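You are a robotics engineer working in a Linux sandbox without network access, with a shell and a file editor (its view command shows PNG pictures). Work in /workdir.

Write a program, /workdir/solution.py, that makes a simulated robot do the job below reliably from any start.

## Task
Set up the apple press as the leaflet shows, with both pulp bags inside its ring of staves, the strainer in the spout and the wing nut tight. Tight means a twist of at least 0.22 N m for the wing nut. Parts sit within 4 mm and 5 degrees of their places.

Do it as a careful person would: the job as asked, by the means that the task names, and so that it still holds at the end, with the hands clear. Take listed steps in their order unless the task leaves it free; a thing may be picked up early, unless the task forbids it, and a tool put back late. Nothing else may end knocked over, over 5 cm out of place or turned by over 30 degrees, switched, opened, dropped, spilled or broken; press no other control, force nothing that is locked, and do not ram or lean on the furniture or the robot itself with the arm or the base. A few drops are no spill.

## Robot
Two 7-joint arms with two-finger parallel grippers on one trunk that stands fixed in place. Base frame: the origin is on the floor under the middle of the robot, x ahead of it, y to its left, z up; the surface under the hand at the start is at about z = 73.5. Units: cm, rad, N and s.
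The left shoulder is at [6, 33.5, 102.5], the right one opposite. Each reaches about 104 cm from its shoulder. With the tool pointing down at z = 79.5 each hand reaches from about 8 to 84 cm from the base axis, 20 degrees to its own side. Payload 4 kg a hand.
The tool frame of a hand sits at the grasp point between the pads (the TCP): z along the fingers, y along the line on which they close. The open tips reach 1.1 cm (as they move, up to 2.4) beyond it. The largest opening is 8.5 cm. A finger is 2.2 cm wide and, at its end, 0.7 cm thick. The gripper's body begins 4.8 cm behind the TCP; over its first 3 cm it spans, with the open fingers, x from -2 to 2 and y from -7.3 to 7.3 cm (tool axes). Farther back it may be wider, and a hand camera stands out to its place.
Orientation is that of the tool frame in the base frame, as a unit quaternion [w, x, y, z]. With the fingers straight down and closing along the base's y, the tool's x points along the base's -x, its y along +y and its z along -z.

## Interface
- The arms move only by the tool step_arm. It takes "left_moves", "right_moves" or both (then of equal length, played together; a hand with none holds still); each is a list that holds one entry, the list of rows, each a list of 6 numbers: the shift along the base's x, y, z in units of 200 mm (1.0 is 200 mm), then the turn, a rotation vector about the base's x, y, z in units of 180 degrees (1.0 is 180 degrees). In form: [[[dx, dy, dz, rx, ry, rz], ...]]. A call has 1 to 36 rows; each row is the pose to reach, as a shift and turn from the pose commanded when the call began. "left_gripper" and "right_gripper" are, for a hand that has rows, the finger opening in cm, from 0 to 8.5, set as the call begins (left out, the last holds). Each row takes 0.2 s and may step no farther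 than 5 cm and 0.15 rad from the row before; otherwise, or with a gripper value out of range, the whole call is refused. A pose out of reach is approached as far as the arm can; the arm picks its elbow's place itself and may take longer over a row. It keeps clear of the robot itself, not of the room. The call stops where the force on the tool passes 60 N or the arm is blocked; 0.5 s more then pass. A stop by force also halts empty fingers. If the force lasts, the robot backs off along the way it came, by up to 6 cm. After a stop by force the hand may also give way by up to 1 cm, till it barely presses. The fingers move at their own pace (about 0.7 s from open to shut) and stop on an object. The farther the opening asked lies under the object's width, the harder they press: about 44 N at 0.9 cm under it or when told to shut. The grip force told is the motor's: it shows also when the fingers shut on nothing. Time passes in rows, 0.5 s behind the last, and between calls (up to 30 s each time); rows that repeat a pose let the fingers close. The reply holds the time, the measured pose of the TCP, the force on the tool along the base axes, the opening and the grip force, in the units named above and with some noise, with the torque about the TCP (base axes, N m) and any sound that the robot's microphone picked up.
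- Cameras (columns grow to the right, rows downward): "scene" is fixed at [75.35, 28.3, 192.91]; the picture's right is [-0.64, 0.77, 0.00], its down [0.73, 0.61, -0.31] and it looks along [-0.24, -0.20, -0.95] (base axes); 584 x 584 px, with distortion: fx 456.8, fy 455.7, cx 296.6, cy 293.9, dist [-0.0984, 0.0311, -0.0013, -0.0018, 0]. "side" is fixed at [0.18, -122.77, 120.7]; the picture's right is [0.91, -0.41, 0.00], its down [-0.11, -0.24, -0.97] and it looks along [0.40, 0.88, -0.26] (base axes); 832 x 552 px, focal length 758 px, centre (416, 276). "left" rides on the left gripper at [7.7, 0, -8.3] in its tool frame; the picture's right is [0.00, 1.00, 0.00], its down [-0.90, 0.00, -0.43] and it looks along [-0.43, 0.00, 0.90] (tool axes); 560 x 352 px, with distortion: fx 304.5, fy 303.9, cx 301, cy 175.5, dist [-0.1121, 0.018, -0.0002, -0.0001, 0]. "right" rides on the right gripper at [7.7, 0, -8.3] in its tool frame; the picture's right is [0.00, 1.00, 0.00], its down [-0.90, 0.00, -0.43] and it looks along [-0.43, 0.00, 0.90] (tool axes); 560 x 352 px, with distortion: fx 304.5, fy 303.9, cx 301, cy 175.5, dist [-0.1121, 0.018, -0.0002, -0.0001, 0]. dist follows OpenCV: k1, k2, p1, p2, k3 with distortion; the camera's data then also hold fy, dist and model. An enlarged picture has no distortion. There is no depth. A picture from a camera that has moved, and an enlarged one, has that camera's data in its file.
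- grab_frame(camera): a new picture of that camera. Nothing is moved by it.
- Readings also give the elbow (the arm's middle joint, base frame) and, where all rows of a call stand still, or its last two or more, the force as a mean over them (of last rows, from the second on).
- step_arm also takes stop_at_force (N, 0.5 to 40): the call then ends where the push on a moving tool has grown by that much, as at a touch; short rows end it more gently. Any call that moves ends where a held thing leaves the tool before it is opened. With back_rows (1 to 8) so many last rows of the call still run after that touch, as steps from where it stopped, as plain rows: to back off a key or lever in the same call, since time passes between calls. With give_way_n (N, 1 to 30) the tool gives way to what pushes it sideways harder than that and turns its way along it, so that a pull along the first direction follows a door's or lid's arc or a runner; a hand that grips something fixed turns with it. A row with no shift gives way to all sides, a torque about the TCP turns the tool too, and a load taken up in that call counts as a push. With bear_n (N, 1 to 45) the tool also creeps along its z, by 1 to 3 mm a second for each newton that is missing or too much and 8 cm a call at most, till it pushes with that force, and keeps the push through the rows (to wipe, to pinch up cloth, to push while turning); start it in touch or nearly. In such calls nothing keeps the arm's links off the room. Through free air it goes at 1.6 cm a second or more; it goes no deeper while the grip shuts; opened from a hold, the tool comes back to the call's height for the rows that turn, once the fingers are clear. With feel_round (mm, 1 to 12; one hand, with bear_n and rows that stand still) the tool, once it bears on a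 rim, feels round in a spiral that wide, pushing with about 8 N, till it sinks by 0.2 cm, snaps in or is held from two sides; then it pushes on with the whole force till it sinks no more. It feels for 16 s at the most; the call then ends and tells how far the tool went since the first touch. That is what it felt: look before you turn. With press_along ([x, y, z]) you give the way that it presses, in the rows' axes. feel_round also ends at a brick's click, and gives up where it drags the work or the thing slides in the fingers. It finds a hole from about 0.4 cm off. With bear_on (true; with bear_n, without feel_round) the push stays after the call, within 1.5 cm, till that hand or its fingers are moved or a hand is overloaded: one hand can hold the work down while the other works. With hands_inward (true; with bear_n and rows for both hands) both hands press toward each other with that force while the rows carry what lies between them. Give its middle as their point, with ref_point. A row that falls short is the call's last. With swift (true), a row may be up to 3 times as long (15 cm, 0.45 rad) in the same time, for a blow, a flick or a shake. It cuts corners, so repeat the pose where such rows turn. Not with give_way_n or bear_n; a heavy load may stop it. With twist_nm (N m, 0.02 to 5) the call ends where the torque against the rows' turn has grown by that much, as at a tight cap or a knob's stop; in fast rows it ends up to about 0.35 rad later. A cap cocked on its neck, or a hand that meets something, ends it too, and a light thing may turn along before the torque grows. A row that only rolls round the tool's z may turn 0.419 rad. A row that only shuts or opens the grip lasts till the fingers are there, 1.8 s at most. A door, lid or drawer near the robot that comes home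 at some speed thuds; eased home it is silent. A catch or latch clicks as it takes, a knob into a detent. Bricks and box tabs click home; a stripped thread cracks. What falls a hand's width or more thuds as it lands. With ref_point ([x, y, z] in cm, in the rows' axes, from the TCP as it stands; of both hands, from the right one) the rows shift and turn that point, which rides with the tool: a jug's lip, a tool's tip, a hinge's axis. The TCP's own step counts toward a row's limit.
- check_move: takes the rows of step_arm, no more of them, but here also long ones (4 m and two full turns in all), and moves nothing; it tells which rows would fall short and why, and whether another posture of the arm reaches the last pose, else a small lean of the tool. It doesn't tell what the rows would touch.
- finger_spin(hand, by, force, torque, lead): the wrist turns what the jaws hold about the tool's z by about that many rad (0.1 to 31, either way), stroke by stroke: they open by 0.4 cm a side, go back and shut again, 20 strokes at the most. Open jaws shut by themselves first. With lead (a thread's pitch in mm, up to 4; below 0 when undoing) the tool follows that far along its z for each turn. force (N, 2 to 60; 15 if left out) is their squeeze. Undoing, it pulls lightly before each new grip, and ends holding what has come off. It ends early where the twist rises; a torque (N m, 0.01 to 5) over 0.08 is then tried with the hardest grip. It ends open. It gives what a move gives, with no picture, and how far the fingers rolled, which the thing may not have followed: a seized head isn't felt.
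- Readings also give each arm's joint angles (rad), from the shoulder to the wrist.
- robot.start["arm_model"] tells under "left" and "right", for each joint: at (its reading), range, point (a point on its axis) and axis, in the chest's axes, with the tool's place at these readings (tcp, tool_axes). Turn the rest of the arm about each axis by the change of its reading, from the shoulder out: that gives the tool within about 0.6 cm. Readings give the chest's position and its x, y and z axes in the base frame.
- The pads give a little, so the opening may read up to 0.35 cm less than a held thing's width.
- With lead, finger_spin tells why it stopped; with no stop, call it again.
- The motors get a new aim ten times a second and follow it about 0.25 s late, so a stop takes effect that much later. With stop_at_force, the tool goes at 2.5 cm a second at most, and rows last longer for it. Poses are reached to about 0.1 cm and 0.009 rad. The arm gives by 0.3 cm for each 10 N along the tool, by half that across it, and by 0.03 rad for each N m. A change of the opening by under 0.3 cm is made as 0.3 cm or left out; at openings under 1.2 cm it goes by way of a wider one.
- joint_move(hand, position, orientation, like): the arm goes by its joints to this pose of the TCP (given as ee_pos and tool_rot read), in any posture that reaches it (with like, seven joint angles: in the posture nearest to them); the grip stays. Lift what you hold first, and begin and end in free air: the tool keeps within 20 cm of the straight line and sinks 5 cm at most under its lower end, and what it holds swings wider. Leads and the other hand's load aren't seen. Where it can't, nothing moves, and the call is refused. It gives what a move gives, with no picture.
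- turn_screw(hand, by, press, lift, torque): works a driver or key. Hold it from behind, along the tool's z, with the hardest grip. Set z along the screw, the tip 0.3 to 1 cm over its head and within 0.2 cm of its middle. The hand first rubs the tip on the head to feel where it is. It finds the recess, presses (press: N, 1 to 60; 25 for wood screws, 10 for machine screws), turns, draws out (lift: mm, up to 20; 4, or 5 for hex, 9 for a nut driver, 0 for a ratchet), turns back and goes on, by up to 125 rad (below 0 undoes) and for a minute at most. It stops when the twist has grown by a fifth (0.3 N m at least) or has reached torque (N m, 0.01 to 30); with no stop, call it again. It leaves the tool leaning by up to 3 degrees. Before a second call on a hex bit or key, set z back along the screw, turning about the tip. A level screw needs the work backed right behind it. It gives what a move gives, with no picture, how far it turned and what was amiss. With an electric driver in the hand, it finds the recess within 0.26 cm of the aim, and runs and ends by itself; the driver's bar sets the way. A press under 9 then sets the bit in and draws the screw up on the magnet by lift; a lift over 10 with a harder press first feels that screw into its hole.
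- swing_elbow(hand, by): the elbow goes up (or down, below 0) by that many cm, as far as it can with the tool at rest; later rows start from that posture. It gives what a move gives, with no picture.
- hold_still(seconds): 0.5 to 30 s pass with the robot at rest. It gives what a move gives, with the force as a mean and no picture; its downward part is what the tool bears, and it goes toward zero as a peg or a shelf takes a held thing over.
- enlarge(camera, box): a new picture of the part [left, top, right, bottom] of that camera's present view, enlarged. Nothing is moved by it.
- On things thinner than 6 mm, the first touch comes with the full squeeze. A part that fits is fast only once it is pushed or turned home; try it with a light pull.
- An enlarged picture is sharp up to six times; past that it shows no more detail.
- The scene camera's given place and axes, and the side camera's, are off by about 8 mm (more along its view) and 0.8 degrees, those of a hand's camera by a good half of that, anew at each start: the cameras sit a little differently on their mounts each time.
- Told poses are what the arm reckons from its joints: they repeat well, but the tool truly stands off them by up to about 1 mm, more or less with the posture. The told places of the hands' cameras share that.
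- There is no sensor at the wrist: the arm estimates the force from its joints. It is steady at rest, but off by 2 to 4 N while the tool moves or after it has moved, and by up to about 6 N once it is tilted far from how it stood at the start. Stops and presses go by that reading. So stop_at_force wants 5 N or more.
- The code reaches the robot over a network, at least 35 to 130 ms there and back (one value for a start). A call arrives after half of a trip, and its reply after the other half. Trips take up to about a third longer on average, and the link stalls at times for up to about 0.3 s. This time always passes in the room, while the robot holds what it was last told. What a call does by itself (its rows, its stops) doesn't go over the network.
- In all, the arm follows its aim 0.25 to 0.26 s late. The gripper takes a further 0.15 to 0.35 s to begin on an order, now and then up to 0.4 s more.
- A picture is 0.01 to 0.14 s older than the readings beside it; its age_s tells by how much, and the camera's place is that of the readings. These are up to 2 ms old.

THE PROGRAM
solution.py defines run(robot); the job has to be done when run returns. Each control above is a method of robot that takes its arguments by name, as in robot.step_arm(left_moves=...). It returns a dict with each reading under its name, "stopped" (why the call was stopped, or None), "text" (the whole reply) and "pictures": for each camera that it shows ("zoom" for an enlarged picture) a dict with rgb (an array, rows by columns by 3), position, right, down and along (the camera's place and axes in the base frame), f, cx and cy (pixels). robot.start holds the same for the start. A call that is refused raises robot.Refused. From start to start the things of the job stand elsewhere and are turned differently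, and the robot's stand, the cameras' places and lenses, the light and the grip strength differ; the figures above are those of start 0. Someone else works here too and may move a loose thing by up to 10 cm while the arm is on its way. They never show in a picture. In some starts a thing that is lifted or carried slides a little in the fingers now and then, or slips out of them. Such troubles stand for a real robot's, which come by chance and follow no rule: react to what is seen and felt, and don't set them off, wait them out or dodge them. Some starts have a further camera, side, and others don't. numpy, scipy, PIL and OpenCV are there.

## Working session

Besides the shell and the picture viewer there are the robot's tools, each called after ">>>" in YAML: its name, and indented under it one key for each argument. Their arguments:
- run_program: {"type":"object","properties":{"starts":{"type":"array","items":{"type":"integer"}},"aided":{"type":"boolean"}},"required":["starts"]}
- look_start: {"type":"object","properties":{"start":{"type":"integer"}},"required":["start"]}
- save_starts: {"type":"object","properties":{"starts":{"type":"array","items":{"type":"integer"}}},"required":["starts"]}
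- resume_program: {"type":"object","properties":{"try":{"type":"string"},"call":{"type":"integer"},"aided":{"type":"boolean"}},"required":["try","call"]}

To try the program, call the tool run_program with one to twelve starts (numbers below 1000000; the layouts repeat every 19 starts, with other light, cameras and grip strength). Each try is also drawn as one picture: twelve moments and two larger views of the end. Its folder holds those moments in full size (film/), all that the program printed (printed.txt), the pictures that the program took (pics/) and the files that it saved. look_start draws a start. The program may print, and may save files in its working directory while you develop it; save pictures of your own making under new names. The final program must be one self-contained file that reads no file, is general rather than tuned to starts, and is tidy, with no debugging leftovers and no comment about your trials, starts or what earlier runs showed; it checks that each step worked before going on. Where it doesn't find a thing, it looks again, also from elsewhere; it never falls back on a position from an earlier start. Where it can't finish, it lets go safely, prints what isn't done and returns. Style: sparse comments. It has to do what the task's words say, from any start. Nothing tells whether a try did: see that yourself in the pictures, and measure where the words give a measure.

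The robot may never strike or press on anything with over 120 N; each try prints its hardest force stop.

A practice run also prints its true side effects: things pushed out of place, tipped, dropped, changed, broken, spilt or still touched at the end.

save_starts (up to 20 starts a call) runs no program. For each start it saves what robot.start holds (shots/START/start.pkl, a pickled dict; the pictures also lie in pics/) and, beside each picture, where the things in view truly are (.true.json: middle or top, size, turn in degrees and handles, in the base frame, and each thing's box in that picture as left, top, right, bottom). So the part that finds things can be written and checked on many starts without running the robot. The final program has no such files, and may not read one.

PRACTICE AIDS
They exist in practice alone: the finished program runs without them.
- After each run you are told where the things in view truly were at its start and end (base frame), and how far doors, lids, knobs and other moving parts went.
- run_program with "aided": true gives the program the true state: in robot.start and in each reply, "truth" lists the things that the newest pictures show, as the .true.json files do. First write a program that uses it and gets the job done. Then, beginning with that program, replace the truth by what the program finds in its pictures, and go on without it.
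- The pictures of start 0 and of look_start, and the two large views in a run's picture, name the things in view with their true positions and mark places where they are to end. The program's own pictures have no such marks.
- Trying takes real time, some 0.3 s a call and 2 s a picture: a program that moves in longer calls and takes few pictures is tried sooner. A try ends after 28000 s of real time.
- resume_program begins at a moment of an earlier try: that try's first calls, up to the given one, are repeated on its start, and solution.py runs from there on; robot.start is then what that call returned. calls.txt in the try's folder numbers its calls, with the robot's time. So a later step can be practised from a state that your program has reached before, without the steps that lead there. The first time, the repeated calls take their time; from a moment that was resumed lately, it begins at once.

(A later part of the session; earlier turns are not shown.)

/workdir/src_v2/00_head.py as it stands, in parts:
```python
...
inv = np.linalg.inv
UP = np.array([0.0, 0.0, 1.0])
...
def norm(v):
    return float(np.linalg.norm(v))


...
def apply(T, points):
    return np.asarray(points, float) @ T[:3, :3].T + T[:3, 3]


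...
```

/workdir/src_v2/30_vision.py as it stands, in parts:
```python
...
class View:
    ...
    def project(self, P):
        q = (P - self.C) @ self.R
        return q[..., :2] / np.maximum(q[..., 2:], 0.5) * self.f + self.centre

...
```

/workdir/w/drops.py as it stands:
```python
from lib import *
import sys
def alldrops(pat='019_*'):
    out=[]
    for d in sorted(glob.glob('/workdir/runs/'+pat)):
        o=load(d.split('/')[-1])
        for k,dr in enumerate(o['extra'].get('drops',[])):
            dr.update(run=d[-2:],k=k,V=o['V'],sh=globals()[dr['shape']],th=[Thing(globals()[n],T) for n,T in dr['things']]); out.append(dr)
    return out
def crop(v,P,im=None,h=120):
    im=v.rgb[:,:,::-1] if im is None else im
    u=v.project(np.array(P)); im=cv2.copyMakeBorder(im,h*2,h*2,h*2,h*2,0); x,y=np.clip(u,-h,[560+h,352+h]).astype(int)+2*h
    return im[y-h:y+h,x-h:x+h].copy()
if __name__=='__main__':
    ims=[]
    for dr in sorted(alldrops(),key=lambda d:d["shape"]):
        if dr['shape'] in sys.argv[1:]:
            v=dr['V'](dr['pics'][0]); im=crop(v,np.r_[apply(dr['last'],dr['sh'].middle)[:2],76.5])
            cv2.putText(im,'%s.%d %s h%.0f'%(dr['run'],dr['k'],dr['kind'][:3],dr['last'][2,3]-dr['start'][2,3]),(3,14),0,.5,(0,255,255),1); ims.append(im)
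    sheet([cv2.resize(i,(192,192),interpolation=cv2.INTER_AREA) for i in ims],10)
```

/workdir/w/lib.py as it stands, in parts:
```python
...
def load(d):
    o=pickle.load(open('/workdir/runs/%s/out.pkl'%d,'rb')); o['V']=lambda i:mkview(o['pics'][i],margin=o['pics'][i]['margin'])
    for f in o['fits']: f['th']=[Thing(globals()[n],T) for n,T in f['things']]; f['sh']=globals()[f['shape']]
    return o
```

```bash
cd /workdir/w && cat > k7.py <<'E'
from lib import *
for run in ('018_start20','018_start30','018_start27','018_start25'):
    o=load(run); f=[f for f in o['fits'] if f['shape']=='STRAINER' and 28 in f['pics']][0]; T=f['T']; vv=o['V'](28)
    print(run,'cam',apply(inv(T),vv.C))
    for nm,d,x0 in (('along',np.array([1.,0,0]),0),('across',np.array([0,1.,0]),0)):
        t=np.arange(-1.7,1.7,.005) if nm=='along' else np.arange(-.3,.3,.005); prof=0
        for s in (-.03,0,.03):
            P=apply(T,np.array([0,0,3.8])+t[:,None]*d+s*np.cross(UP,d)); prof=prof+cv2.remap(vv.img,vv.project(P)[None].astype(np.float32),None,cv2.INTER_LINEAR)[0]/3
        g=np.linalg.norm(prof[4:]-prof[:-4],axis=1); t=t[2:-2]
        pk=[i for i in range(3,len(g)-3) if g[i]==g[i-3:i+4].max() and g[i]>8]
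        print(nm,' '.join('%.3f(%d)'%(t[i],g[i]) for i in pk))
E
python k7.py; grep -h "left the tool" ../runs/018_start{0,21,24,25,28}/log.txt | cut -c1-330 | head -8; python drops.py STRAINER NUT WASHER BLOCK PLATE HOOP
```

```text
018_start20 cam [-7.696 -0.01  19.053]
along -1.300(21) -1.230(50) 1.300(84)
across -0.245(43) -0.200(33) -0.170(93) -0.135(130) 0.090(105) 0.135(139) 0.195(53)
018_start30 cam [-10.363   0.2    15.138]
along -1.310(54) -1.220(20) 1.305(36)
across -0.175(51) -0.140(88) 0.090(55) 0.130(33)
018_start27 cam [-8.146  0.122 17.629]
along -1.300(45) -1.225(9) 1.300(51) 1.460(213)
across -0.170(83) -0.135(106) 0.090(77) 0.130(47)
018_start25 cam [-7.802  0.142 18.302]
along -1.300(55) -1.235(9) 1.295(56) 1.420(291)
across -0.185(40) -0.140(86) 0.085(72) 0.140(62) 0.180(27) 0.210(25)
[144]   step l 6  t328 [56.64 32.85 90.18] g 0.0 F [ 1.  -0.7 -0.4] M [0.02 0.11 0.14] stopped in row 5 (left hand): the held thing left the tool; the commanded pose is now the measured one ['stopped in row 5 (left hand): the held thing left the tool; the commanded pose is now the measured one']
[333]   step r 10  t755 [ 58.26 -41.42  89.11] g 0.0 F [-1.4 -0.2 -0.5] M [ 0.12 -0.24 -0.14] stopped in row 4 (right hand): the held thing left the tool; the commanded pose is now the measured one ['stopped in row 4 (right hand): the held thing left the tool; the commanded pose is now the measured one']
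[240]   step l 6  t548 [49.19 21.05 90.46] g 0.0 F [ 0.6  0.2 -0.5] M [ 0.11  0.19 -0.13] stopped in row 5 (left hand): the held thing left the tool; the commanded pose is now the measured one ['stopped in row 5 (left hand): the held thing left the tool; the commanded pose is now the measured one']
[73]   step r 5  t192 [29.07 30.53 92.86] g 0.0 F [1.4 1.  0.8] M [-0.36  0.03  0.23] stopped in row 5 (right hand): the held thing left the tool; the commanded pose is now the measured one ['heard: thud', 'stopped in row 5 (right hand): the held thing left the tool; the commanded pose is now the measured one']
[355]   step r 6  t752 [ 61.68 -41.84  80.92] g 0.0 F [ 0.   0.3 -0.3] M [ 0.12 -0.06  0.04] stopped in row 5 (right hand): the held thing left the tool; the commanded pose is now the measured one ['stopped in row 5 (right hand): the held thing left the tool; the commanded pose is now the measured one']
[581]   step r 6  t1216 [53.57  3.21 95.59] g 4.64 F [-0.8  0.6 -0.9] M [-0.05 -0.15 -0.01] stopped in row 2 (right hand): the held thing left the tool; the commanded pose is now the measured one ['stopped in row 2 (right hand): the held thing left the tool; the commanded pose is now the measured one']
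[116]   join l   t271 [ 44.1   32.05 106.25] g 2.38 F [0.3 1.  0.8] M [-0.3  -0.1   0.02] stopped (left hand): the held thing left the tool; the commanded pose is now the measured one ['heard: thud', 'stopped (left hand): the held thing left the tool; the commanded pose is now the measured one']
```

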